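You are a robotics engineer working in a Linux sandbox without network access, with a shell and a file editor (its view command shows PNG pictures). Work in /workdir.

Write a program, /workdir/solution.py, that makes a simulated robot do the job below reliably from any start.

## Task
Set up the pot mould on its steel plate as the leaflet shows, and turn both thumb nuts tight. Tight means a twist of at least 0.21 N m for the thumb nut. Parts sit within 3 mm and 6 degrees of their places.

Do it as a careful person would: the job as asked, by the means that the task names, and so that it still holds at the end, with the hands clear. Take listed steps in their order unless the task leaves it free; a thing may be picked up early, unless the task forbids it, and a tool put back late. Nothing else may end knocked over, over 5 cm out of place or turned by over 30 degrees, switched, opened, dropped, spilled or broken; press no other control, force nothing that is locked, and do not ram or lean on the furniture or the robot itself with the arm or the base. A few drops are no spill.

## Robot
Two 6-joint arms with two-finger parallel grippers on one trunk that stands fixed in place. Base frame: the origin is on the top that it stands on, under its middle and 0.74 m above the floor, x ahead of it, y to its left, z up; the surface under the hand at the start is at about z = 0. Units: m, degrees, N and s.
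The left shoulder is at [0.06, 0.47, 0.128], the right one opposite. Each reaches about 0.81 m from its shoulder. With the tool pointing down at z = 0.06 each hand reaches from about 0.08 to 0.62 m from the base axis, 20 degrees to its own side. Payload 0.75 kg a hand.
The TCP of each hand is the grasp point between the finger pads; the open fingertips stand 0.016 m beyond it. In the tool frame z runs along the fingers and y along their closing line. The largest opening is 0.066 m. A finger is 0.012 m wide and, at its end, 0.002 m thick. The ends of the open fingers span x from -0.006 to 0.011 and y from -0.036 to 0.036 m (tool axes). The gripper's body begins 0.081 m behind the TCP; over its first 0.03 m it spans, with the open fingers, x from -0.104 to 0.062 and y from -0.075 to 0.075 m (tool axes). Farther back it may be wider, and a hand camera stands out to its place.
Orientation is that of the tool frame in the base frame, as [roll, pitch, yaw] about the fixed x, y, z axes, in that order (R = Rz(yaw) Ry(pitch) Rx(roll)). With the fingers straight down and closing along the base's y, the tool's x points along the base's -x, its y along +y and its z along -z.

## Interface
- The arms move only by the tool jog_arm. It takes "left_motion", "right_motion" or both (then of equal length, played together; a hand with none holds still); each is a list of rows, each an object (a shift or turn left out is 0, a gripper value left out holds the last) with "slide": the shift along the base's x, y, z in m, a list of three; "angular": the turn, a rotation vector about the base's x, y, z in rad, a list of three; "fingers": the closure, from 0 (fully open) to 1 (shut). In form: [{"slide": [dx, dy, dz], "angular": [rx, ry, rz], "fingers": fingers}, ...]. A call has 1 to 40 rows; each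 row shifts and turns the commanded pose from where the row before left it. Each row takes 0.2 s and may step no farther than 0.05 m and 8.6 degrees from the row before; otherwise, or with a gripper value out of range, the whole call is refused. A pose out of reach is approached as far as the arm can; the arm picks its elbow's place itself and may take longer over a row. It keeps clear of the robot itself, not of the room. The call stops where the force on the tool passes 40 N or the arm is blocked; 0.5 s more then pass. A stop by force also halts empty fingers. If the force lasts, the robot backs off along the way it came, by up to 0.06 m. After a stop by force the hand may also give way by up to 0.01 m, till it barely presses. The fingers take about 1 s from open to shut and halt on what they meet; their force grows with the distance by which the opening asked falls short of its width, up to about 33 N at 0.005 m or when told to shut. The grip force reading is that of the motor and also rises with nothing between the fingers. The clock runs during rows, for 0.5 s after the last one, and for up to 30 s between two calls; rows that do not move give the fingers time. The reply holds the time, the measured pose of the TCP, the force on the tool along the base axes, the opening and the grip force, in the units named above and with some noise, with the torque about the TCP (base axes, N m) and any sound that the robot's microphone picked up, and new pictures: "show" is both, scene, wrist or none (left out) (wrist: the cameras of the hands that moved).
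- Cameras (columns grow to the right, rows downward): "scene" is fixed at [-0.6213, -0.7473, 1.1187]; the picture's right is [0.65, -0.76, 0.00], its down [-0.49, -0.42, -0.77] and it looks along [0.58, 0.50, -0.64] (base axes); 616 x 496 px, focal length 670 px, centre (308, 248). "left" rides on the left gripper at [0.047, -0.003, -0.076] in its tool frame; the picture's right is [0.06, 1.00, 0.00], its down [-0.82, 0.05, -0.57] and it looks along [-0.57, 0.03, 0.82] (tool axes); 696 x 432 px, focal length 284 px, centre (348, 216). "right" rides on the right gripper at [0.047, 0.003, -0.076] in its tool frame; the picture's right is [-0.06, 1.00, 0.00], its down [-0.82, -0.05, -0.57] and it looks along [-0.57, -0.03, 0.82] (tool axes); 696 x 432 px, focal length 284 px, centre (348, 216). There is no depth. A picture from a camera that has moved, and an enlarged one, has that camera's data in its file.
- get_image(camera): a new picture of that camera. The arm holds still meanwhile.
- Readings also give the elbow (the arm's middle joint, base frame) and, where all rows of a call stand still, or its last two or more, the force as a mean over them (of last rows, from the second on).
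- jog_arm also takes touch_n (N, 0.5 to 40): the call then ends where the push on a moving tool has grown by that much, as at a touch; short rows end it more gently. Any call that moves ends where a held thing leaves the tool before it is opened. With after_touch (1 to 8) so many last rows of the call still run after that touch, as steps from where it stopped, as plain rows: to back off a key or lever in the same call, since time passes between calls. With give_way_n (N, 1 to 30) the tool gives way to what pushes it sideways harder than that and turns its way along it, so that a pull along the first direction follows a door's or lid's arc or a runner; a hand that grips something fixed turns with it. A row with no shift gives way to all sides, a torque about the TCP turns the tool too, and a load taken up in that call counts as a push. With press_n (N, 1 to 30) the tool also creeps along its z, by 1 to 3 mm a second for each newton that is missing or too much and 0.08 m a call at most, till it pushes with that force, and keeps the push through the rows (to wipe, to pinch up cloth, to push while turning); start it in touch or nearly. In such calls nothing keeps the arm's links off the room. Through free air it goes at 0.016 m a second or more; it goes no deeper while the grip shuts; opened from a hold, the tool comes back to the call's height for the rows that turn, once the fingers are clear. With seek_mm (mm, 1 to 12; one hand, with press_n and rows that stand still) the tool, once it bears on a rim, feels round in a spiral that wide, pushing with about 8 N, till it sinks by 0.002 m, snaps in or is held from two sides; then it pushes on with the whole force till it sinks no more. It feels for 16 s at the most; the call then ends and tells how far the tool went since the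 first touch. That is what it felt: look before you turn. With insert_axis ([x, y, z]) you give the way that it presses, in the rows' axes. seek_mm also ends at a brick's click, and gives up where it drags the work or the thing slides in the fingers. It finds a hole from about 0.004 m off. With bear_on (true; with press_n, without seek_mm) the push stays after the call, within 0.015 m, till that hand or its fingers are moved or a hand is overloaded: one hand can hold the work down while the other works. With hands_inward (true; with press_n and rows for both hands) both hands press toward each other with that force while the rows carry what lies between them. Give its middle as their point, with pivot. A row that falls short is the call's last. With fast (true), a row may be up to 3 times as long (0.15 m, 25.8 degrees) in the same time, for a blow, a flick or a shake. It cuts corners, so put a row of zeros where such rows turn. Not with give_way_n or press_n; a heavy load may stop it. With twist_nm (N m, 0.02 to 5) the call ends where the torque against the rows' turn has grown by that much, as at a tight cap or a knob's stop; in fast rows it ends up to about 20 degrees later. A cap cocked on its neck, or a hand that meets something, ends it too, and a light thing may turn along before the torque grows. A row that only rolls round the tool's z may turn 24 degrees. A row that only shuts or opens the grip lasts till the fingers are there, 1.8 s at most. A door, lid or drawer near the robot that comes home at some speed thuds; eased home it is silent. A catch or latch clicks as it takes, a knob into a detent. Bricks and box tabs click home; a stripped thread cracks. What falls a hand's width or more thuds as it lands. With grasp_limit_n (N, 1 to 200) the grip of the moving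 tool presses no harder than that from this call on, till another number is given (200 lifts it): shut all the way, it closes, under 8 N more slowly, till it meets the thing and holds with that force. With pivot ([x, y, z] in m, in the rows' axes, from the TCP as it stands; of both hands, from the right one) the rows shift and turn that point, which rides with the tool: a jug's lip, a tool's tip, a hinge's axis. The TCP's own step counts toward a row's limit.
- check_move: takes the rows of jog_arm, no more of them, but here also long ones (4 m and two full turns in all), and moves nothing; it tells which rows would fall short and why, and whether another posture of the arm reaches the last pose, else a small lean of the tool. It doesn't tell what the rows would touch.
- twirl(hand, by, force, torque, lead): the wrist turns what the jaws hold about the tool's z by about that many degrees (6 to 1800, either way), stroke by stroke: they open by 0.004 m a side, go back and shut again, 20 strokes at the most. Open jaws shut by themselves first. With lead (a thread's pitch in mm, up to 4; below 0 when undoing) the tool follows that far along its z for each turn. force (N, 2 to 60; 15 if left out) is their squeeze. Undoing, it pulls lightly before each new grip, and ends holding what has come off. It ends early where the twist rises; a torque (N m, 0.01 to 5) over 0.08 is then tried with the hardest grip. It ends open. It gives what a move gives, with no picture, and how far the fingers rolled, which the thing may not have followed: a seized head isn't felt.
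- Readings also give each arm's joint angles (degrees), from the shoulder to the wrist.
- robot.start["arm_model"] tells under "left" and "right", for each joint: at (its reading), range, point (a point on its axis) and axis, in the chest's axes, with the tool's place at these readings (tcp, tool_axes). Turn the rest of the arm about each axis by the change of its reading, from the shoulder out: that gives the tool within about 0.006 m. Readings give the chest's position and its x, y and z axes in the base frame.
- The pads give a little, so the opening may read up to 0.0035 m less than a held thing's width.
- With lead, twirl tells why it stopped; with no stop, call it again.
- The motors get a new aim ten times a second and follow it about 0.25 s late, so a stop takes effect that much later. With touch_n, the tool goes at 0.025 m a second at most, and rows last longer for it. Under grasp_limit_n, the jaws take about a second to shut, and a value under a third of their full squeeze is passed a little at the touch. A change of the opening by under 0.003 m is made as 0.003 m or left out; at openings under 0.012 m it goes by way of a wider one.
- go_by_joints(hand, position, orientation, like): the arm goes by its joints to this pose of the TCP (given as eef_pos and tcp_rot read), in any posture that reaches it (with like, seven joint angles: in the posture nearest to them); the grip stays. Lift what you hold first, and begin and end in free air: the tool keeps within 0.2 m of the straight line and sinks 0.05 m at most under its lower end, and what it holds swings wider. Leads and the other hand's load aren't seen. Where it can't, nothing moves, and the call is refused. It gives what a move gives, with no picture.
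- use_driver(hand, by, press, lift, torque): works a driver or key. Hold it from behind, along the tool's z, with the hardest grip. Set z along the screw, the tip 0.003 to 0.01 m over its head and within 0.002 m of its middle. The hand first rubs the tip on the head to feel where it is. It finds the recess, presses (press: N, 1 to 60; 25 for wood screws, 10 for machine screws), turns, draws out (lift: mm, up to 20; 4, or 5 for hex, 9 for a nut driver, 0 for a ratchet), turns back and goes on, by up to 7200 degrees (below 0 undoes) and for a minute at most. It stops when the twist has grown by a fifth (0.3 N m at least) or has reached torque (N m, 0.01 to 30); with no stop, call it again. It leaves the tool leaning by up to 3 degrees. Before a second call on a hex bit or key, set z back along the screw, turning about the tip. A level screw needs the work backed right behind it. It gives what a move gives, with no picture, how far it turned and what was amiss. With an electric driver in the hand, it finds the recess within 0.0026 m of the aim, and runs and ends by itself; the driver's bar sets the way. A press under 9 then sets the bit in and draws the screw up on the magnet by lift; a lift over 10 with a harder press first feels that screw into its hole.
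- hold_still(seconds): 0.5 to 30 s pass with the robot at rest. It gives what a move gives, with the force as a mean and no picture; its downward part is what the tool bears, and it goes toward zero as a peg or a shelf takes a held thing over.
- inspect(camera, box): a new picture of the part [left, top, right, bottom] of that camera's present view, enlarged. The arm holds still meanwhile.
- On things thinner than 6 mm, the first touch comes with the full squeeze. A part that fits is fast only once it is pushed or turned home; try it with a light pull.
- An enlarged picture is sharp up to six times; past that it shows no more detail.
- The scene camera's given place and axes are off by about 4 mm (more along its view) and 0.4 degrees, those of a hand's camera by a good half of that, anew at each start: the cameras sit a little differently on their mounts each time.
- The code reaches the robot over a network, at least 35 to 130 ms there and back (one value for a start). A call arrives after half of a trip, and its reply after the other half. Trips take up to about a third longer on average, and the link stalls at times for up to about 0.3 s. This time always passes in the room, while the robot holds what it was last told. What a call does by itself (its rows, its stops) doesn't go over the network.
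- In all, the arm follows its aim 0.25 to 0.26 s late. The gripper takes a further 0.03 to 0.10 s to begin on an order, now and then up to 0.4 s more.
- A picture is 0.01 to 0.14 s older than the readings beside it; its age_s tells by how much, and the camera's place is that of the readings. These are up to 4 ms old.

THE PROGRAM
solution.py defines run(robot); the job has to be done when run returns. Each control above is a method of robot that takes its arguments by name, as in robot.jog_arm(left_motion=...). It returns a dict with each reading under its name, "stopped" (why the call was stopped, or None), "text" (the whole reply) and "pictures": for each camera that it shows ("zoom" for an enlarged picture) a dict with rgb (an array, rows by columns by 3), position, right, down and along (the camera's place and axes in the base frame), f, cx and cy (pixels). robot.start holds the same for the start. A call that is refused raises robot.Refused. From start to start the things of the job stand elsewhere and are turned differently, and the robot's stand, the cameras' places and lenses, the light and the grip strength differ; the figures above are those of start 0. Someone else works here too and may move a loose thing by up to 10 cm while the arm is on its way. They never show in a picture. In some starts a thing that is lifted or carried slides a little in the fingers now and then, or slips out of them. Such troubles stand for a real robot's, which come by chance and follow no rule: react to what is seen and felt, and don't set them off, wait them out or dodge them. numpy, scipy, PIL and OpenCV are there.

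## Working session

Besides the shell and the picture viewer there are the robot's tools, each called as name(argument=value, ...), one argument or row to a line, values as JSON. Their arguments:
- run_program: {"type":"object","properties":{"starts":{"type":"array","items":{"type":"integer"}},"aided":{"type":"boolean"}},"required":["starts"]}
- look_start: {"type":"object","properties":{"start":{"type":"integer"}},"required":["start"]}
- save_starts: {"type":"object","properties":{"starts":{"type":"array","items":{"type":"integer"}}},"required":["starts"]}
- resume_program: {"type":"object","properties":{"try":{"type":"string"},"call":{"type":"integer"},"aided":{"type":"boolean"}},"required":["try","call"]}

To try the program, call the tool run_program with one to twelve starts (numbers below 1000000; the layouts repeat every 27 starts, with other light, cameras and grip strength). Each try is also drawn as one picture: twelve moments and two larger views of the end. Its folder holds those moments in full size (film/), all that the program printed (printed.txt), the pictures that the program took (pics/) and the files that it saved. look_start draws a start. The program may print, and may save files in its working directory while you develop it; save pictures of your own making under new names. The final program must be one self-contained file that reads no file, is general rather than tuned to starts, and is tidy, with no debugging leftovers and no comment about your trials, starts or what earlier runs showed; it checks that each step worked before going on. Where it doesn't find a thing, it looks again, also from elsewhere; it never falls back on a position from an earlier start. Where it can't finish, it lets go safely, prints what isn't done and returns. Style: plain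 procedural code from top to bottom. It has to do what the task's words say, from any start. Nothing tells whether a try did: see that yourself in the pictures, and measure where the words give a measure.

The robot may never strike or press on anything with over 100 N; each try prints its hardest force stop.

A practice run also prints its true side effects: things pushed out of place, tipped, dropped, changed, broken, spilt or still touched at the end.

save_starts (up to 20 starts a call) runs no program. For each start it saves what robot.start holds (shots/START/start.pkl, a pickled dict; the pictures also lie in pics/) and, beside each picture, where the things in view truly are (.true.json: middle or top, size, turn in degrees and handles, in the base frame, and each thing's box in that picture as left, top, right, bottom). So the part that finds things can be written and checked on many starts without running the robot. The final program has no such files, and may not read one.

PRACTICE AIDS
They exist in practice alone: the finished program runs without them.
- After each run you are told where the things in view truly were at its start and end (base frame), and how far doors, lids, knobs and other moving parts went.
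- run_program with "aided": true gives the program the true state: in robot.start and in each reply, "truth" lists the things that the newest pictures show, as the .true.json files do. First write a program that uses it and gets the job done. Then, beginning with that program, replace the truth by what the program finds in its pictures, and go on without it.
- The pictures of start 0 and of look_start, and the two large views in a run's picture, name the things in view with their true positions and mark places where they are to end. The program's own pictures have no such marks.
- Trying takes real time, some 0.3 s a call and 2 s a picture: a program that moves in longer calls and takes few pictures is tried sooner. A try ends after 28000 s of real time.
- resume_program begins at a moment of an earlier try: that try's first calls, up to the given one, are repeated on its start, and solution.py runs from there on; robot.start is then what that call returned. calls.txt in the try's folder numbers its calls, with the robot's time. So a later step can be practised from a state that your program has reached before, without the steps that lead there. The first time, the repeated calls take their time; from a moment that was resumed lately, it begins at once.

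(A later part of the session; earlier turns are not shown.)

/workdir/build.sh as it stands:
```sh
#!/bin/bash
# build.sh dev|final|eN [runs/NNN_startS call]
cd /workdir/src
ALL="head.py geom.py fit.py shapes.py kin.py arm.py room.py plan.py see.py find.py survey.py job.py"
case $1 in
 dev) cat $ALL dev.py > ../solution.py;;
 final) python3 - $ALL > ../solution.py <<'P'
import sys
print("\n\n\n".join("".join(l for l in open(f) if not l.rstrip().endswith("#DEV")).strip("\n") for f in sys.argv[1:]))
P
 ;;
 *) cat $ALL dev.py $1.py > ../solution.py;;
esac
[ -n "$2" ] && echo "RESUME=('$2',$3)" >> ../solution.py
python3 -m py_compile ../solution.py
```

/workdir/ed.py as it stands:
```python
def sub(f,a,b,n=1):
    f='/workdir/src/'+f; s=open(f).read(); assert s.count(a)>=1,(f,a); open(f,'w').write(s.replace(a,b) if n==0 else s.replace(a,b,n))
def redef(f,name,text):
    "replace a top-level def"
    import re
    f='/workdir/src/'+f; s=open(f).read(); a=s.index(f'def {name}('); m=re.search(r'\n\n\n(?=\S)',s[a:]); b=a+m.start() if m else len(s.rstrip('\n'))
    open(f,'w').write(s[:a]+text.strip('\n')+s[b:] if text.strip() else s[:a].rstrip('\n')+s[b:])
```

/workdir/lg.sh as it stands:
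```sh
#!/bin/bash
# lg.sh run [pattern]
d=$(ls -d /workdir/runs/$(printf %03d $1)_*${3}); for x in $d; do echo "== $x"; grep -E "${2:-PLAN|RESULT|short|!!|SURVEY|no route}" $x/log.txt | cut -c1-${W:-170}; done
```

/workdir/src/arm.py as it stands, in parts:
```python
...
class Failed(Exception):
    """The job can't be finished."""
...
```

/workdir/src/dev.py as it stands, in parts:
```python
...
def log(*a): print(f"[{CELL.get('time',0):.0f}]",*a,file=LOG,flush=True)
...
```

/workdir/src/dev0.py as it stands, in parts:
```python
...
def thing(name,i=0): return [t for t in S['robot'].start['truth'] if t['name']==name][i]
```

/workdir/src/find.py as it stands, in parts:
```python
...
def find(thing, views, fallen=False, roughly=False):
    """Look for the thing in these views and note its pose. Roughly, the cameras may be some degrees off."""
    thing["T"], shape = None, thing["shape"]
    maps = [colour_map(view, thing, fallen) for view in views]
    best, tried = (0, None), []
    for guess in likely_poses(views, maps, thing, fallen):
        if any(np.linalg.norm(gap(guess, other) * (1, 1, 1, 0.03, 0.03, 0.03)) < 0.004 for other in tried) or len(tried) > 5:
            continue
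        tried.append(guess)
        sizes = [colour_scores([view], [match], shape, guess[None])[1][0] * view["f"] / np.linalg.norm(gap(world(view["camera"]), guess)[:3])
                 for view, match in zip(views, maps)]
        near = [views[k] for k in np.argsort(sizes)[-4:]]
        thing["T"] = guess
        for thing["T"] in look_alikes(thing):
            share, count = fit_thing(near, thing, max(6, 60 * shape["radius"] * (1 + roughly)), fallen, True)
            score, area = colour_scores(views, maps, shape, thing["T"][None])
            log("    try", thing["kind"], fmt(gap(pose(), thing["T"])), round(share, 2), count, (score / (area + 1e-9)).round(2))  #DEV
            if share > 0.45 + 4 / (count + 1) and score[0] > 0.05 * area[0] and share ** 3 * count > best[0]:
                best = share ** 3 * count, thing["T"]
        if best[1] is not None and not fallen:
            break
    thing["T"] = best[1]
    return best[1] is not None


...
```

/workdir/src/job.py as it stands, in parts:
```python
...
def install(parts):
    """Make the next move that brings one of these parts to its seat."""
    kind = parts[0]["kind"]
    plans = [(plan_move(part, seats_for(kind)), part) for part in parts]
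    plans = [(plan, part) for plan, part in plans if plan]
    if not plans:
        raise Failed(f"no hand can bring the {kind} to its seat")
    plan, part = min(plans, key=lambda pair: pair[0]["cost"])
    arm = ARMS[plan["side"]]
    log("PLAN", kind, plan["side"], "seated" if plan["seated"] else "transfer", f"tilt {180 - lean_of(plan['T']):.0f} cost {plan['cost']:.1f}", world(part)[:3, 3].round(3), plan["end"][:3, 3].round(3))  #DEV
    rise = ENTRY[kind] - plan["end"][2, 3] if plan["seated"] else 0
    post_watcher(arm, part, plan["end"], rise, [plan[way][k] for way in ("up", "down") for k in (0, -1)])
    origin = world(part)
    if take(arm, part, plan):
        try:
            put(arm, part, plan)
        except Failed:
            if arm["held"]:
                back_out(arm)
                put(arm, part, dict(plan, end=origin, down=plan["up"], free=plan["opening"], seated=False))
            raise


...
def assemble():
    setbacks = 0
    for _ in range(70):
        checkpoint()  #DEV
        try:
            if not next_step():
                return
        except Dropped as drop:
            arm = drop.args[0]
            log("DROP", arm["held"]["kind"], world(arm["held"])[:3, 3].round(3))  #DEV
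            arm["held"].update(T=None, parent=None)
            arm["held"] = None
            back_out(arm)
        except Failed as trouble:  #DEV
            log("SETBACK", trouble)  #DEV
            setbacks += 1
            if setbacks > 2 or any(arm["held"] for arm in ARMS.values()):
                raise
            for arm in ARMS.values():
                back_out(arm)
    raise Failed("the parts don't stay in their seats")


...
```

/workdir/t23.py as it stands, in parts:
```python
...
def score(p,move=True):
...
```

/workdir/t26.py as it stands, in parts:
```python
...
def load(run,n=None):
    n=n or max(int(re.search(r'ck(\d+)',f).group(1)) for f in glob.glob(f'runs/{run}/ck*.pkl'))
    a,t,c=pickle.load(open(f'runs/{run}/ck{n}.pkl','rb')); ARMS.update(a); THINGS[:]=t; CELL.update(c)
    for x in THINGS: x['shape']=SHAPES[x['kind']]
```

```bash
cd /workdir && python3 - <<'P'
import json,glob,numpy as np,collections
R=collections.defaultdict(list)
for f in sorted(glob.glob('shots/*/pics/000_scene.true.json')):
    t=json.load(open(f))
    L=t if isinstance(t,list) else t.get('things',t)
    for x in L:
        R[x['name'].rstrip('0123456789_ ')].append(x.get('centre') or x.get('middle') or x.get('top'))
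for k,v in R.items():
    v=np.array(v); print(k,len(v),v.min(0).round(2),v.max(0).round(2))
P
grep -h "SURVEY" -B1 runs/030_*/log.txt | grep "try" | awk '{print $3,$4,$(NF-2),$(NF-1),$NF}' | sort | uniq | awk '{print}' | grep -E "nut|pin" | head -40
```

```text
mould plate 27 [ 0.18 -0.1   0.05] [0.48 0.01 0.05]
mould core 27 [ 0.01 -0.37  0.02] [ 0.52 -0.09  0.02]
long wall 54 [-0.11  0.02  0.03] [0.41 0.48 0.03]
end wall 54 [0.08 0.06 0.03] [0.47 0.37 0.03]
collar 27 [ 0.3  -0.4   0.01] [ 0.58 -0.25  0.01]
clamp bar 27 [-0.13 -0.27  0.01] [0.28 0.26 0.01]
drain pin 54 [-0.04 -0.04  0.03] [0.52 0.45 0.03]
thumb nut 54 [-0.05 -0.19  0.01] [0.56 0.46 0.01]
pin holder 27 [0.22 0.3  0.01] [0.47 0.36 0.01]
leaflet 27 [0.36 0.21 0.13] [0.65 0.37 0.13]
nut -50.0 0.75 20.0 [0.75]
nut 146.4 0.86 130.0 [0.47]
nut 148.7 0.85 126.0 [0.42]
nut 193.9 0.83 108.0 [0.77]
nut 258.8 0.85 88.0 [0.29]
nut 264.5 0.86 57.0 [0.92]
nut 308.7 0.83 59.0 [0.77]
nut 317.8 0.78 32.0 [0.45]
nut 325.6 0.89 76.0 [0.76]
nut 365.6 0.86 109.0 [0.8]
nut 378.6 0.87 129.0 [0.78]
nut 419.8 0.86 125.0 [0.75]
nut 465.2 0.85 140.0 [0.77]
nut 488.5 0.87 135.0 [0.39]
nut 491.3 0.92 141.0 [0.74]
nut 679.4 0.51 61.0 [0.52]
pin -42.4 1.0 39.0 [0.78]
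pin 168.7 0.8 75.0 [0.96]
pin 222.1 0.88 67.0 [0.8]
pin 255.9 0.97 61.0 [0.55]
pin 256.0 0.89 63.0 [0.25]
pin 275.6 0.89 19.0 [0.93]
pin 276.0 0.84 38.0 [0.92]
pin 3.2 0.83 36.0 [0.84]
pin 353.0 0.96 96.0 [0.7]
pin 362.9 0.86 57.0 [0.89]
pin 394.6 0.94 102.0 [0.85]
pin 414.1 0.9 103.0 [0.81]
pin 417.9 0.92 72.0 [0.74]
pin 418.0 0.91 89.0 [0.77]
pin 439.6 0.95 100.0 [0.7]
pin 71.3 0.85 55.0 [0.9]
```

```bash
cd /workdir && python3 - <<'P'
import glob,re,collections
R=collections.defaultdict(list)
for f in sorted(glob.glob('runs/02[1-9]_*/log.txt')+glob.glob('runs/030_*/log.txt')):
    tries=[]
    for l in open(f):
        m=re.search(r'try (\D+?) +(-?\d.*?) (\d\.\d+) (\d+)\.0 \[(.*)\]',l)
        if m: tries.append((m[2].split(),float(m[3]),int(m[4]),float(m[5])))
        elif 'likely' in l: tries=[]
        m=re.search(r'SURVEY \d (\D+?) +(-?\d.*)',l)
        if m:
            t=[t for t in tries if t[0]==m[2].split()]
            if t: R[m[1]].append((t[0][1],t[0][2],t[0][3],f[5:16]))
for k,v in R.items():
    v.sort(); print(k,len(v),v[:4])
P
```

```text
collar 24 [(0.67, 21, 0.17, '024_start40'), (0.82, 50, 1.12, '024_start34'), (0.85, 20, 0.31, '030_start38'), (0.9, 761, 0.89, '024_start40')]
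core 22 [(0.9, 136, 0.87, '024_start38'), (0.91, 269, 0.86, '030_start29'), (0.93, 363, 0.87, '023_start31'), (0.94, 226, 0.89, '024_start38')]
end wall 40 [(0.69, 305, 0.1, '030_start39'), (0.71, 251, 0.31, '030_start29'), (0.75, 248, 0.18, '023_start38'), (0.75, 261, 0.68, '023_start31')]
bar 21 [(0.91, 423, 0.59, '030_start47'), (0.91, 463, 0.83, '030_start34'), (0.91, 491, 0.89, '030_start33'), (0.91, 498, 0.68, '023_start40')]
holder 20 [(0.84, 232, 0.84, '030_start47'), (0.87, 222, 0.86, '030_start33'), (0.91, 232, 0.85, '023_start30'), (0.92, 207, 0.94, '030_start29')]
long wall 41 [(0.47, 448, 0.36, '024_start40'), (0.49, 914, 0.11, '023_start30'), (0.5, 796, 0.08, '024_start30'), (0.51, 705, 0.44, '030_start47')]
pin 52 [(0.8, 41, 0.94, '024_start40'), (0.8, 75, 0.96, '030_start43'), (0.83, 36, 0.84, '030_start43'), (0.84, 38, 0.92, '030_start40')]
nut 40 [(0.52, 64, 0.5, '030_start47'), (0.75, 20, 0.75, '030_start29'), (0.77, 124, 0.74, '023_start30'), (0.78, 32, 0.45, '030_start43')]
```

```bash
cd /workdir && rm -rf src_bak3 && cp -r src src_bak3 && python3 - <<'P'
from ed import *
sub('find.py','''    best, tried = (0, None), []
    for guess in likely_poses''','''    best, tried = (0, 0, None), []
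    for guess in likely_poses''')
sub('find.py','''            if share > 0.45 + 4 / (count + 1) and score[0] > 0.05 * area[0] and share ** 3 * count > best[0]:
                best = share ** 3 * count, thing["T"]
        if best[1] is not None and not fallen:
            break
    thing["T"] = best[1]
    return best[1] is not None
''','''            if share > 0.44 + 12 / (count + 25) and score[0] > 0.05 * area[0] and share ** 4 * count > best[0]:
                best = share ** 4 * count, share, thing["T"]
        if best[1] > 0.7 and not fallen:
            break
    thing["T"] = best[2]
    return thing["T"] is not None
''')
sub('job.py','''    if not plans:
        raise Failed(f"no hand can bring the {kind} to its seat")''','''    if not plans:
        for part in parts:
            part["T"] = None
        raise Failed(f"no hand can bring the {kind} to its seat")''')
sub('job.py','''        except Failed as trouble:  #DEV
            log("SETBACK", trouble)  #DEV
''','''        except Failed as trouble:
            log("SETBACK", trouble)  #DEV
''')
P
./build.sh dev
```

```text
(no output)
```

run_program(
  starts=[29,33,34,38,40,43,47,39],
  aided=true,
)

```text
start 29: the program ran to its end; ended at 2000 s after 1017 calls; force stops 0; side effects: none; picture: runs/031_start29/film.png
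truly, at the start (base frame, m): mould plate middle [0.301, -0.048, 0.051], turned -12.0 degrees; mould core middle [0.016, -0.145, 0.023], turned -101.0 degrees; long wall middle [0.128, 0.236, 0.031], turned -86.0 degrees; end wall middle [0.25, 0.327, 0.031], turned -113.0 degrees; long wall middle [0.188, 0.285, 0.031], turned -94.0 degrees; end wall middle [0.307, 0.17, 0.031], turned -65.0 degrees; collar middle [0.342, -0.278, 0.006], turned 0.0 degrees; clamp bar middle [0.094, 0.001, 0.007], turned -91.0 degrees; drain pin middle [0.282, 0.449, 0.03], turned 83.0 degrees; drain pin middle [0.076, 0.258, 0.03], turned -101.0 degrees; thumb nut middle [0.152, 0.103, 0.009], turned -162.0 degrees; thumb nut middle [-0.048, 0.211, 0.009], turned 172.0 degrees; leaflet middle [0.467, 0.371, 0.133], turned -94.0 degrees; pin holder middle [0.318, 0.355, 0.011], turned -90.0 degrees
truly, at the end (base frame, m): mould plate middle [0.299, -0.051, 0.051], turned -12.0 degrees; mould core middle [0.299, -0.051, 0.033], turned 168.0 degrees; long wall middle [0.309, -0.004, 0.041], turned 168.0 degrees; end wall middle [0.363, -0.065, 0.041], turned -102.0 degrees; long wall middle [0.288, -0.098, 0.041], turned -12.0 degrees; end wall middle [0.234, -0.037, 0.041], turned -102.0 degrees; collar middle [0.298, -0.05, 0.046], turned -12.0 degrees; clamp bar middle [0.299, -0.051, 0.079], turned -12.0 degrees; drain pin middle [0.274, -0.045, 0.074], turned 5.0 degrees; drain pin middle [0.324, -0.057, 0.074], turned 11.0 degrees; thumb nut middle [0.404, -0.074, 0.095], turned 148.0 degrees; thumb nut middle [0.193, -0.028, 0.095], turned -168.0 degrees; pin holder middle [0.318, 0.355, 0.011], turned -90.0 degrees; leaflet middle [0.467, 0.371, 0.133], turned -94.0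 degrees

start 33: the program ran to its end; ended at 1492 s after 938 calls; force stops 2, the hardest at 40 N; side effects: none; picture: runs/031_start33/film.png
truly, at the start (base frame, m): mould plate middle [0.327, -0.029, 0.051], turned -92.0 degrees; mould core middle [0.522, -0.107, 0.023], turned 130.0 degrees; long wall middle [0.129, 0.272, 0.031], turned -6.0 degrees; end wall middle [0.318, 0.278, 0.031], turned -81.0 degrees; long wall middle [0.143, 0.158, 0.031], turned -125.0 degrees; end wall middle [0.311, 0.165, 0.031], turned -97.0 degrees; collar middle [0.41, -0.305, 0.006], turned 133.0 degrees; clamp bar middle [0.201, -0.061, 0.007], turned -95.0 degrees; drain pin middle [0.417, 0.206, 0.03], turned 148.0 degrees; drain pin middle [0.353, 0.171, 0.03], turned 81.0 degrees; thumb nut middle [0.265, 0.386, 0.009], turned 5.0 degrees; thumb nut middle [0.419, 0.154, 0.009], turned 64.0 degrees; pin holder middle [0.418, 0.305, 0.011], turned -90.0 degrees; leaflet middle [0.591, 0.244, 0.133], turned -91.0 degrees
truly, at the end (base frame, m): mould plate middle [0.335, -0.098, 0.051], turned -92.0 degrees; mould core middle [0.335, -0.097, 0.033], turned 88.0 degrees; long wall middle [0.585, -0.012, 0.008], turned -7.0 degrees; end wall middle [0.342, -0.033, 0.041], turned -1.0 degrees; long wall middle [0.237, -0.079, 0.02], turned -103.0 degrees; end wall middle [0.325, -0.174, 0.036], turned 178.0 degrees; collar middle [0.338, -0.085, 0.039], turned 87.0 degrees; clamp bar middle [0.201, -0.061, 0.007], turned -95.0 degrees; drain pin middle [0.417, 0.206, 0.03], turned 148.0 degrees; drain pin middle [0.353, 0.171, 0.03], turned 81.0 degrees; thumb nut middle [0.265, 0.386, 0.009], turned 5.0 degrees; thumb nut middle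 [0.419, 0.154, 0.009], turned 64.0 degrees; pin holder middle [0.418, 0.305, 0.011], turned -90.0 degrees; leaflet middle [0.591, 0.244, 0.133], turned -91.0 degrees
Not done: no hand can bring the collar to its seat

start 34: the program ran to its end; ended at 1853 s after 912 calls; force stops 0; side effects: none; picture: runs/031_start34/film.png
truly, at the start (base frame, m): mould plate middle [0.326, -0.064, 0.051], turned -83.0 degrees; mould core middle [0.21, -0.37, 0.023], turned 111.0 degrees; long wall middle [0.133, 0.242, 0.031], turned -76.0 degrees; end wall middle [0.324, 0.332, 0.031], turned -92.0 degrees; long wall middle [0.269, 0.238, 0.031], turned 73.0 degrees; end wall middle [0.337, 0.195, 0.031], turned -79.0 degrees; collar middle [0.48, -0.358, 0.006], turned -121.0 degrees; clamp bar middle [0.151, -0.1, 0.007], turned 86.0 degrees; drain pin middle [0.365, 0.395, 0.03], turned 125.0 degrees; drain pin middle [0.396, 0.124, 0.03], turned -21.0 degrees; thumb nut middle [0.466, -0.052, 0.009], turned 98.0 degrees; thumb nut middle [0.262, 0.124, 0.009], turned -79.0 degrees; pin holder middle [0.418, 0.305, 0.011], turned -90.0 degrees; leaflet middle [0.597, 0.236, 0.133], turned -90.0 degrees
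truly, at the end (base frame, m): mould plate middle [0.326, -0.064, 0.051], turned -84.0 degrees; mould core middle [0.326, -0.064, 0.033], turned 97.0 degrees; long wall middle [0.374, -0.058, 0.041], turned 96.0 degrees; end wall middle [0.319, 0.002, 0.041], turned -174.0 degrees; long wall middle [0.279, -0.069, 0.041], turned -84.0 degrees; end wall middle [0.334, -0.129, 0.041], turned -174.0 degrees; collar middle [0.327, -0.064, 0.046], turned -84.0 degrees; clamp bar middle [0.326, -0.065, 0.079], turned 97.0 degrees; drain pin middle [0.323, -0.039, 0.074], turned 71.0 degrees; drain pin middle [0.33, -0.09, 0.074], turned -45.0 degrees; thumb nut middle [0.338, -0.171, 0.095], turned 78.0 degrees; thumb nut middle [0.314, 0.043, 0.095], turned -104.0 degrees; pin holder middle [0.418, 0.305, 0.011], turned -90.0 degrees

start 38: the program ran to its end; ended at 1576 s after 802 calls; force stops 0; side effects: none; picture: runs/031_start38/film.png
truly, at the start (base frame, m): mould plate middle [0.277, 0.006, 0.051], turned -92.0 degrees; mould core middle [0.021, -0.242, 0.023], turned 112.0 degrees; long wall middle [0.049, 0.252, 0.031], turned 159.0 degrees; end wall middle [0.267, 0.332, 0.031], turned -105.0 degrees; long wall middle [0.193, 0.291, 0.031], turned -87.0 degrees; end wall middle [0.395, 0.103, 0.031], turned -87.0 degrees; collar middle [0.437, -0.304, 0.006], turned -173.0 degrees; clamp bar middle [0.146, -0.018, 0.007], turned -97.0 degrees; drain pin middle [0.264, 0.2, 0.03], turned 138.0 degrees; drain pin middle [0.443, -0.039, 0.03], turned 81.0 degrees; thumb nut middle [0.373, 0.206, 0.009], turned -10.0 degrees; thumb nut middle [0.494, -0.067, 0.009], turned -25.0 degrees; leaflet middle [0.541, 0.234, 0.133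], turned -90.0 degrees; pin holder middle [0.368, 0.355, 0.011], turned -90.0 degrees
truly, at the end (base frame, m): mould plate middle [0.277, 0.006, 0.051], turned -92.0 degrees; mould core middle [0.276, 0.007, 0.033], turned 88.0 degrees; long wall middle [0.324, 0.005, 0.041], turned 88.0 degrees; end wall middle [0.278, 0.073, 0.041], turned 178.0 degrees; long wall middle [0.229, 0.008, 0.041], turned -92.0 degrees; end wall middle [0.274, -0.059, 0.041], turned -2.0 degrees; collar middle [0.276, 0.007, 0.046], turned -92.0 degrees; clamp bar middle [0.277, 0.007, 0.079], turned -92.0 degrees; drain pin middle [0.277, 0.033, 0.074], turned 117.0 degrees; drain pin middle [0.275, -0.019, 0.074], turned 101.0 degrees; thumb nut middle [0.281, 0.114, 0.095], turned -85.0 degrees; thumb nut middle [0.273, -0.102, 0.095], turned -20.0 degrees; leaflet middle [0.541, 0.234, 0.133], turned -90.0 degrees; pin holder middle [0.368, 0.355, 0.011], turned -90.0 degrees

start 40: the program crashed; ended at 982 s after 577 calls; force stops 0; side effects: mould nut is still touched; picture: runs/031_start40/film.png
truly, at the start (base frame, m): mould plate middle [0.329, -0.051, 0.051], turned -92.0 degrees; mould core middle [0.011, -0.244, 0.023], turned -85.0 degrees; long wall middle [0.123, 0.24, 0.031], turned -45.0 degrees; end wall middle [0.303, 0.297, 0.031], turned -106.0 degrees; long wall middle [0.208, 0.227, 0.031], turned -91.0 degrees; end wall middle [0.269, 0.151, 0.031], turned -85.0 degrees; collar middle [0.321, -0.33, 0.006], turned 111.0 degrees; clamp bar middle [0.177, -0.053, 0.007], turned -99.0 degrees; drain pin middle [0.274, 0.391, 0.03], turned -106.0 degrees; drain pin middle [0.414, 0.181, 0.03], turned -48.0 degrees; thumb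 nut middle [0.38, 0.122, 0.009], turned 98.0 degrees; thumb nut middle [0.489, -0.069, 0.009], turned -110.0 degrees; pin holder middle [0.368, 0.305, 0.011], turned -90.0 degrees; leaflet middle [0.546, 0.306, 0.133], turned -90.0 degrees
truly, at the end (base frame, m): mould plate middle [0.329, -0.051, 0.051], turned -92.0 degrees; mould core middle [0.329, -0.051, 0.033], turned -92.0 degrees; long wall middle [0.376, -0.052, 0.041], turned 88.0 degrees; end wall middle [0.326, -0.117, 0.041], turned 179.0 degrees; long wall middle [0.281, -0.05, 0.041], turned -92.0 degrees; end wall middle [0.33, 0.015, 0.041], turned -2.0 degrees; collar middle [0.328, -0.051, 0.046], turned 88.0 degrees; clamp bar middle [0.329, -0.052, 0.079], turned -92.0 degrees; drain pin middle [0.328, -0.077, 0.074], turned -136.0 degrees; drain pin middle [0.33, -0.025, 0.074], turned -75.0 degrees; thumb nut middle [0.378, 0.123, 0.074], turned 99.0 degrees; thumb nut middle [0.489, -0.069, 0.009], turned -110.0 degrees; pin holder middle [0.368, 0.305, 0.011], turned -90.0 degrees; leaflet middle [0.546, 0.306, 0.133], turned -90.0 degrees
Traceback (most recent call last):
  File "solution.py", line 1888, in install
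    put(arm, part, plan)
    ~~~^^^^^^^^^^^^^^^^^
  File "solution.py", line 1707, in put
    look_in_hand(arm, part)
    ~~~~~~~~~~~~^^^^^^^^^^^
  File "solution.py", line 1617, in look_in_hand
    return look_at_work(arm, part, (part["T"][None], doubt), (slid, doubt))
  File "solution.py", line 1177, in look_at_work
    sight_mould(views[:2], mould, bodies, free)
    ~~~~~~~~~~~^^^^^^^^^^^^^^^^^^^^^^^^^^^^^^^^
  File "solution.py", line 1160, in sight_mould
    raise Failed("the plate isn't in its place")
<run_path>.Failed: the plate isn't in its place

During handling of the above exception, another exception occurred:

Traceback (most recent call last):
  File "solution.py", line 2002, in run
    if RESUME is None: _run(Counting(robot))
                       ~~~~^^^^^^^^^^^^^^^^^
  File "solution.py", line 1961, in run
    assemble()
    ~~~~~~~~^^
  File "solution.py", line 1925, in assemble
    if not next_step():
           ~~~~~~~~~^^
  File "solution.py", line 1916, in next_step
    install([thing for thing in loose if thing["kind"] == loose[0]["kind"]])
    ~~~~~~~^^^^^^^^^^^^^^^^^^^^^^^^^^^^^^^^^^^^^^^^^^^^^^^^^^^^^^^^^^^^^^^^^
  File "solution.py", line 1892, in install
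    put(arm, part, dict(plan, end=origin, down=plan["up"], free=plan["opening"], seated=False))
    ~~~^^^^^^^^^^^^^^^^^^^^^^^^^^^^^^^^^^^^^^^^^^^^^^^^^^^^^^^^^^^^^^^^^^^^^^^^^^^^^^^^^^^^^^^^
  File "solution.py", line 1707, in put
    look_in_hand(arm, part)
    ~~~~~~~~~~~~^^^^^^^^^^^
  File "solution.py", line 1617, in look_in_hand
    return look_at_work(arm, part, (part["T"][None], doubt), (slid, doubt))
  File "solution.py", line 1170, in look_at_work
    mould *= int(np.linalg.norm((middle_of(part) - middle_of(plate))[:2]) < 0.125)
                                                   ~~~~~~~~~^^^^^^^
  File "solution.py", line 1002, in middle_of
    return carry(world(thing), thing["shape"]["middle"])
  File "solution.py", line 40, in carry
    return np.asarray(points) @ T[:3, :3].T + T[:3, 3]
                                ~^^^^^^^^
TypeError: 'NoneType' object is not subscriptable

start 43: the program ran to its end; ended at 1695 s after 873 calls; force stops 0; side effects: none; picture: runs/031_start43/film.png
truly, at the start (base frame, m): mould plate middle [0.182, -0.065, 0.051], turned -93.0 degrees; mould core middle [0.046, -0.282, 0.023], turned -90.0 degrees; long wall middle [-0.106, 0.24, 0.031], turned 110.0 degrees; end wall middle [0.084, 0.262, 0.031], turned -87.0 degrees; long wall middle [0.048, 0.192, 0.031], turned 94.0 degrees; end wall middle [0.229, 0.147, 0.031], turned -92.0 degrees; collar middle [0.296, -0.339, 0.006], turned 48.0 degrees; clamp bar middle [-0.128, -0.27, 0.007], turned 113.0 degrees; drain pin middle [0.002, 0.309, 0.03], turned 101.0 degrees; drain pin middle [0.168, 0.353, 0.03], turned 135.0 degrees; thumb nut middle [0.317, 0.051, 0.009], turned 136.0 degrees; thumb nut middle [0.325, -0.054, 0.009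], turned 51.0 degrees; leaflet middle [0.365, 0.309, 0.133], turned -94.0 degrees; pin holder middle [0.218, 0.305, 0.011], turned -90.0 degrees
truly, at the end (base frame, m): mould plate middle [0.182, -0.065, 0.051], turned -93.0 degrees; mould core middle [0.182, -0.064, 0.033], turned -93.0 degrees; long wall middle [0.135, -0.062, 0.041], turned -93.0 degrees; end wall middle [0.178, -0.131, 0.041], turned 177.0 degrees; long wall middle [0.23, -0.067, 0.041], turned 87.0 degrees; end wall middle [0.186, 0.001, 0.041], turned -3.0 degrees; collar middle [0.182, -0.064, 0.046], turned 87.0 degrees; clamp bar middle [0.182, -0.064, 0.079], turned 87.0 degrees; drain pin middle [0.18, -0.09, 0.074], turned 41.0 degrees; drain pin middle [0.183, -0.039, 0.074], turned 125.0 degrees; thumb nut middle [0.188, 0.043, 0.095], turned 97.0 degrees; thumb nut middle [0.175, -0.173, 0.095], turned 65.0 degrees; pin holder middle [0.218, 0.305, 0.011], turned -90.0 degrees; leaflet middle [0.365, 0.309, 0.133], turned -94.0 degrees

start 47: the program ran to its end; ended at 3113 s after 1613 calls; force stops 1, the hardest at 40 N; side effects: none; picture: runs/031_start47/film.png
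truly, at the start (base frame, m): mould plate middle [0.478, -0.096, 0.051], turned 3.0 degrees; mould core middle [0.094, -0.182, 0.023], turned 87.0 degrees; long wall middle [0.216, 0.22, 0.031], turned -90.0 degrees; end wall middle [0.366, 0.214, 0.031], turned -92.0 degrees; long wall middle [0.121, 0.136, 0.031], turned -78.0 degrees; end wall middle [0.416, 0.072, 0.031], turned -122.0 degrees; collar middle [0.385, -0.371, 0.006], turned -34.0 degrees; clamp bar middle [0.212, 0.004, 0.007], turned -85.0 degrees; drain pin middle [0.416, 0.211, 0.03], turned 138.0 degrees; drain pin middle [0.219, 0.346, 0.03], turned -147.0 degrees; thumb nut middle [0.309, 0.031, 0.009], turned -113.0 degrees; thumb nut middle [0.295, 0.159, 0.009], turned 8.0 degrees; pin holder middle [0.418, 0.305, 0.011], turned -90.0 degrees; leaflet middle [0.595, 0.25, 0.133], turned -92.0 degrees
truly, at the end (base frame, m): mould plate middle [0.479, -0.095, 0.051], turned 4.0 degrees; mould core middle [0.479, -0.095, 0.033], turned 4.0 degrees; long wall middle [0.482, -0.142, 0.041], turned 4.0 degrees; end wall middle [0.413, -0.099, 0.041], turned -86.0 degrees; long wall middle [0.476, -0.047, 0.041], turned -176.0 degrees; end wall middle [0.545, -0.091, 0.041], turned 94.0 degrees; collar middle [0.479, -0.094, 0.046], turned 4.0 degrees; clamp bar middle [0.479, -0.094, 0.079], turned -176.0 degrees; drain pin middle [0.453, -0.096, 0.074], turned 48.0 degrees; drain pin middle [0.505, -0.093, 0.074], turned 103.0 degrees; thumb nut middle [0.371, -0.102, 0.095], turned -165.0 degrees; thumb nut middle [0.587, -0.088, 0.095], turned -72.0 degrees; leaflet middle [0.595, 0.25, 0.133], turned -92.0 degrees; pin holder middle [0.418, 0.305, 0.011], turned -90.0 degrees

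start 39: the program ran to its end; ended at 1658 s after 953 calls; force stops 0; side effects: none; picture: runs/031_start39/film.png
truly, at the start (base frame, m): mould plate middle [0.396, -0.082, 0.051], turned 1.0 degrees; mould core middle [0.029, -0.233, 0.023], turned -18.0 degrees; long wall middle [0.06, 0.348, 0.031], turned -172.0 degrees; end wall middle [0.236, 0.323, 0.031], turned -97.0 degrees; long wall middle [0.196, 0.229, 0.031], turned 90.0 degrees; end wall middle [0.33, 0.061, 0.031], turned -102.0 degrees; collar middle [0.424, -0.324, 0.006], turned 18.0 degrees; clamp bar middle [0.105, -0.018, 0.007], turned -87.0 degrees; drain pin middle [-0.045, 0.238, 0.03], turned 15.0 degrees; drain pin middle [0.252, 0.062, 0.03], turned -134.0 degrees; thumb nut middle [0.143, 0.146, 0.009], turned -85.0 degrees; thumb nut middle [0.189, -0.192, 0.009], turned -118.0 degrees; leaflet middle [0.476, 0.308, 0.133], turned -91.0 degrees; pin holder middle [0.318, 0.305, 0.011], turned -90.0 degrees
truly, at the end (base frame, m): mould plate middle [0.396, -0.082, 0.051], turned 1.0 degrees; mould core middle [0.396, -0.081, 0.033], turned 1.0 degrees; long wall middle [0.395, -0.034, 0.041], turned -179.0 degrees; end wall middle [0.463, -0.08, 0.041], turned 91.0 degrees; long wall middle [0.398, -0.129, 0.041], turned 2.0 degrees; end wall middle [0.33, -0.084, 0.041], turned -89.0 degrees; collar middle [0.396, -0.081, 0.046], turned 2.0 degrees; clamp bar middle [0.477, -0.078, 0.079], turned 180.0 degrees; drain pin middle [-0.045, 0.238, 0.03], turned 15.0 degrees; drain pin middle [0.371, 0.084, 0.008], turned -177.0 degrees; thumb nut middle [0.143, 0.146, 0.009], turned -85.0 degrees; thumb nut middle [0.189, -0.192, 0.009], turned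 -118.0 degrees; pin holder middle [0.318, 0.305, 0.011], turned -90.0 degrees; leaflet middle [0.476, 0.308, 0.133], turned -91.0 degrees
Not done: not found: pin
```

```bash
cd /workdir; W=190 ./lg.sh 31 "PLAN|RESULT|SETBACK|DROP|FAILED|MOVED|PLATE|!!|no route|END" start33 | tail -50
```

```text
[1113]   !! right 11 ["right hand out of reach, approached as far as the arm can: row 1 (row 1: the arm would meet the robot's body; short by 0.002 m and 3.0 degrees)"]
[1116]   !! right 12 ["right hand out of reach, approached as far as the arm can: row 1 (row 1: the arm would meet the robot's body; short by 0.003 m and 4.0 degrees)"]
[1120]   !! right 12 ["right hand out of reach, approached as far as the arm can: row 1 (row 1: the arm would meet the robot's body; short by 0.003 m and 4.0 degrees)"]
k243 k244 [1130]   !! right 8 ["right hand out of reach, approached as far as the arm can: row 4 (row 4: the arm would meet the robot's body; short by 0.006 m and 4.0 degrees)"]
[1132]   !! right 10 ["right hand out of reach, approached as far as the arm can: row 2 (row 2: the arm would meet the robot's body; short by 0.003 m and 3.0 degrees)"]
[1135]   !! right 10 ["right hand out of reach, approached as far as the arm can: row 1 (row 1: the arm would meet the robot's body; short by 0.004 m and 4.0 degrees)"]
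[1138]   !! right 10 ["right hand out of reach, approached as far as the arm can: row 1 (row 1: the arm would meet the robot's body; short by 0.003 m and 4.0 degrees)"]
[1142]   !! right 10 ["right hand out of reach, approached as far as the arm can: row 1 (row 1: the arm would meet the robot's body; short by 0.004 m and 4.0 degrees)"]
[1146]   !! right 4 ["right hand out of reach, approached as far as the arm can: row 2 (row 2: the arm would meet the robot's body; short by 0.006 m and 0.0 degrees)"]
k253 k254 [1152]   !! right 7 ["right hand out of reach, approached as far as the arm can: row 3 (row 3: the arm would meet the robot's body; short by 0.006 m and 3.0 degrees)"]
[1154]   !! right 10 ["right hand out of reach, approached as far as the arm can: row 1 (row 1: the arm would meet the robot's body; short by 0.005 m and 4.0 degrees)"]
[1158]   !! right 12 ["right hand out of reach, approached as far as the arm can: row 1 (row 1: the arm would meet the robot's body; short by 0.003 m and 3.0 degrees)"]
[1161]   !! right 11 ["right hand out of reach, approached as far as the arm can: row 1 (row 1: the arm would meet the robot's body; short by 0.004 m and 4.0 degrees)"]
[1164]   !! right 11 ["right hand out of reach, approached as far as the arm can: row 1 (row 1: the arm would meet the robot's body; short by 0.004 m and 4.0 degrees)"]
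[1168]   !! right 5 ["right hand out of reach, approached as far as the arm can: row 1 (row 1: the arm would meet the robot's body; short by 0.005 m and 2.0 degrees)"]
[1171]   !! right 9 ['the right forearm leant on something, up to 4 N']
k263 k264 [1174]   !! right 8 ["right hand out of reach, approached as far as the arm can: row 3 (row 3: the arm would meet the robot's body; short by 0.005 m and 2.0 degrees)"]
[1175]   !! right 12 ["right hand out of reach, approached as far as the arm can: row 1 (row 1: the arm would meet the robot's body; short by 0.005 m and 3.0 degrees)"]
[1179]   !! right 12 ["right hand out of reach, approached as far as the arm can: row 1 (row 1: the arm would meet the robot's body; short by 0.005 m and 3.0 degrees)"]
[1182]   !! right 12 ["right hand out of reach, approached as far as the arm can: row 1 (row 1: the arm would meet the robot's body; short by 0.005 m and 3.0 degrees)"]
[1185]   !! right 12 ["right hand out of reach, approached as far as the arm can: row 1 (row 1: the arm would meet the robot's body; short by 0.005 m and 3.0 degrees)"]
[1189]   !! right 8 ["right hand out of reach, approached as far as the arm can: row 2 (row 2: the arm would meet the robot's body; short by 0.005 m and 0.0 degrees)"]
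[1192]   !! right 8 ['the right forearm leant on something, up to 4 N']
k273 k274 [1194]   !! right 10 ["right hand out of reach, approached as far as the arm can: row 3 (row 3: the arm would meet the robot's body; short by 0.004 m and 2.0 degrees)"]
[1197]   !! right 14 ['the right forearm leant on something, up to 28 N', 'stopped in row 4 (right hand): the arm was blocked (forearm on something outside); the commanded pose is now the me
[1198]   !! right 1 ['the right forearm leant on something, up to 5 N']
[1200]   !! right 16 ['the right forearm leant on something, up to 31 N', 'stopped in row 4 (right hand): the arm was blocked (forearm on something outside); the commanded pose is now the me
[1204]   !! right 18 ['the right forearm leant on something, up to 32 N', 'stopped in row 4 (right hand): the arm was blocked (forearm on something outside); the commanded pose is now the me
[1208]   !! right 23 ['the right forearm leant on something, up to 27 N', 'stopped in row 4 (right hand): the arm was blocked (forearm on something outside); the commanded pose is now the me
[1212]   !! right 11 ['the right forearm leant on something, up to 36 N', 'stopped in row 9 (right hand): the force on the tool passed its limit at 40 N (the readings are from after the stop
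[1216]   !! right 8 ['the right forearm leant on something, up to 8 N']
k283 k284 [1218]   !! right 15 ['right hand out of reach, approached as far as the arm can: row 5 (row 5: joint 5 at its end (1 is at the shoulder); short by 0.007 m and 3.0 degrees)', 'the 
[1220]   !! right 1 ['the right forearm leant on something, up to 7 N']
[1221]   !! right 27 ['the right forearm leant on something, up to 27 N', 'stopped in row 5 (right hand): the arm was blocked; the commanded pose is now the measured one']
[1227]   !! right 133 ['right hand out of reach, approached as far as the arm can: row 11 (row 11: joint 5 at its end (1 is at the shoulder); short by 0.009 m and 3.0 degrees)', 'the right f
[1231]   !! right 122 ['right hand out of reach, approached as far as the arm can: row 8 (row 8: joint 5 at its end (1 is at the shoulder); short by 0.008 m and 3.0 degrees)', 'the right wri
[1232]   !! right 1 ['the right wrist leant on something, up to 10 N']
[1232]   PLATE  -1.9 -39.9   0.0 /  0.0   0.0  -0.8 [0.49 0.12 0.73 0.38 0.18 0.1 ]
[1236]   !! right 114 ['right hand out of reach, approached as far as the arm can: row 6 (row 6: joint 5 at its end (1 is at the shoulder); short by 0.007 m and 3.0 degrees)', 'the right wri
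[1237] DROP collar [ 0.303 -0.125  0.047]
[1248] PLAN collar right transfer tilt 20 cost 4.3 [ 0.454 -0.105  0.   ] [ 0.09 -0.24  0.  ]
k300 k301 [1306]   RESULT collar True True  -1.6   1.5  -0.0 /  0.0  -0.0  -0.2 TRUE collar [0.093, -0.239, 0.006] yaw 90.0 tilt 180 [0.0, 0.012]
[1306] PLAN collar right seated tilt 0 cost 0.3 [ 0.092 -0.238  0.   ] [ 0.324 -0.069  0.04 ]
[1340]   PLATE  12.5 -27.0  -0.0 / -0.0   0.0   1.5 [0.71 0.52 0.33 0.12 0.05 0.17]
k315 k316 [1400]   RESULT collar False True   0.5   2.3   0.0 / -0.0   0.0  -1.3 TRUE collar [0.338, -0.085, 0.039] yaw 87.0 tilt 171 [0.014, 0.064]
[1409] SETBACK no hand can bring the collar to its seat
[1452] SETBACK no hand can bring the collar to its seat
[1492] SETBACK no hand can bring the collar to its seat
[1492] FAILED no hand can bring the collar to its seat
[1492] END real 1575 cpu 338
```

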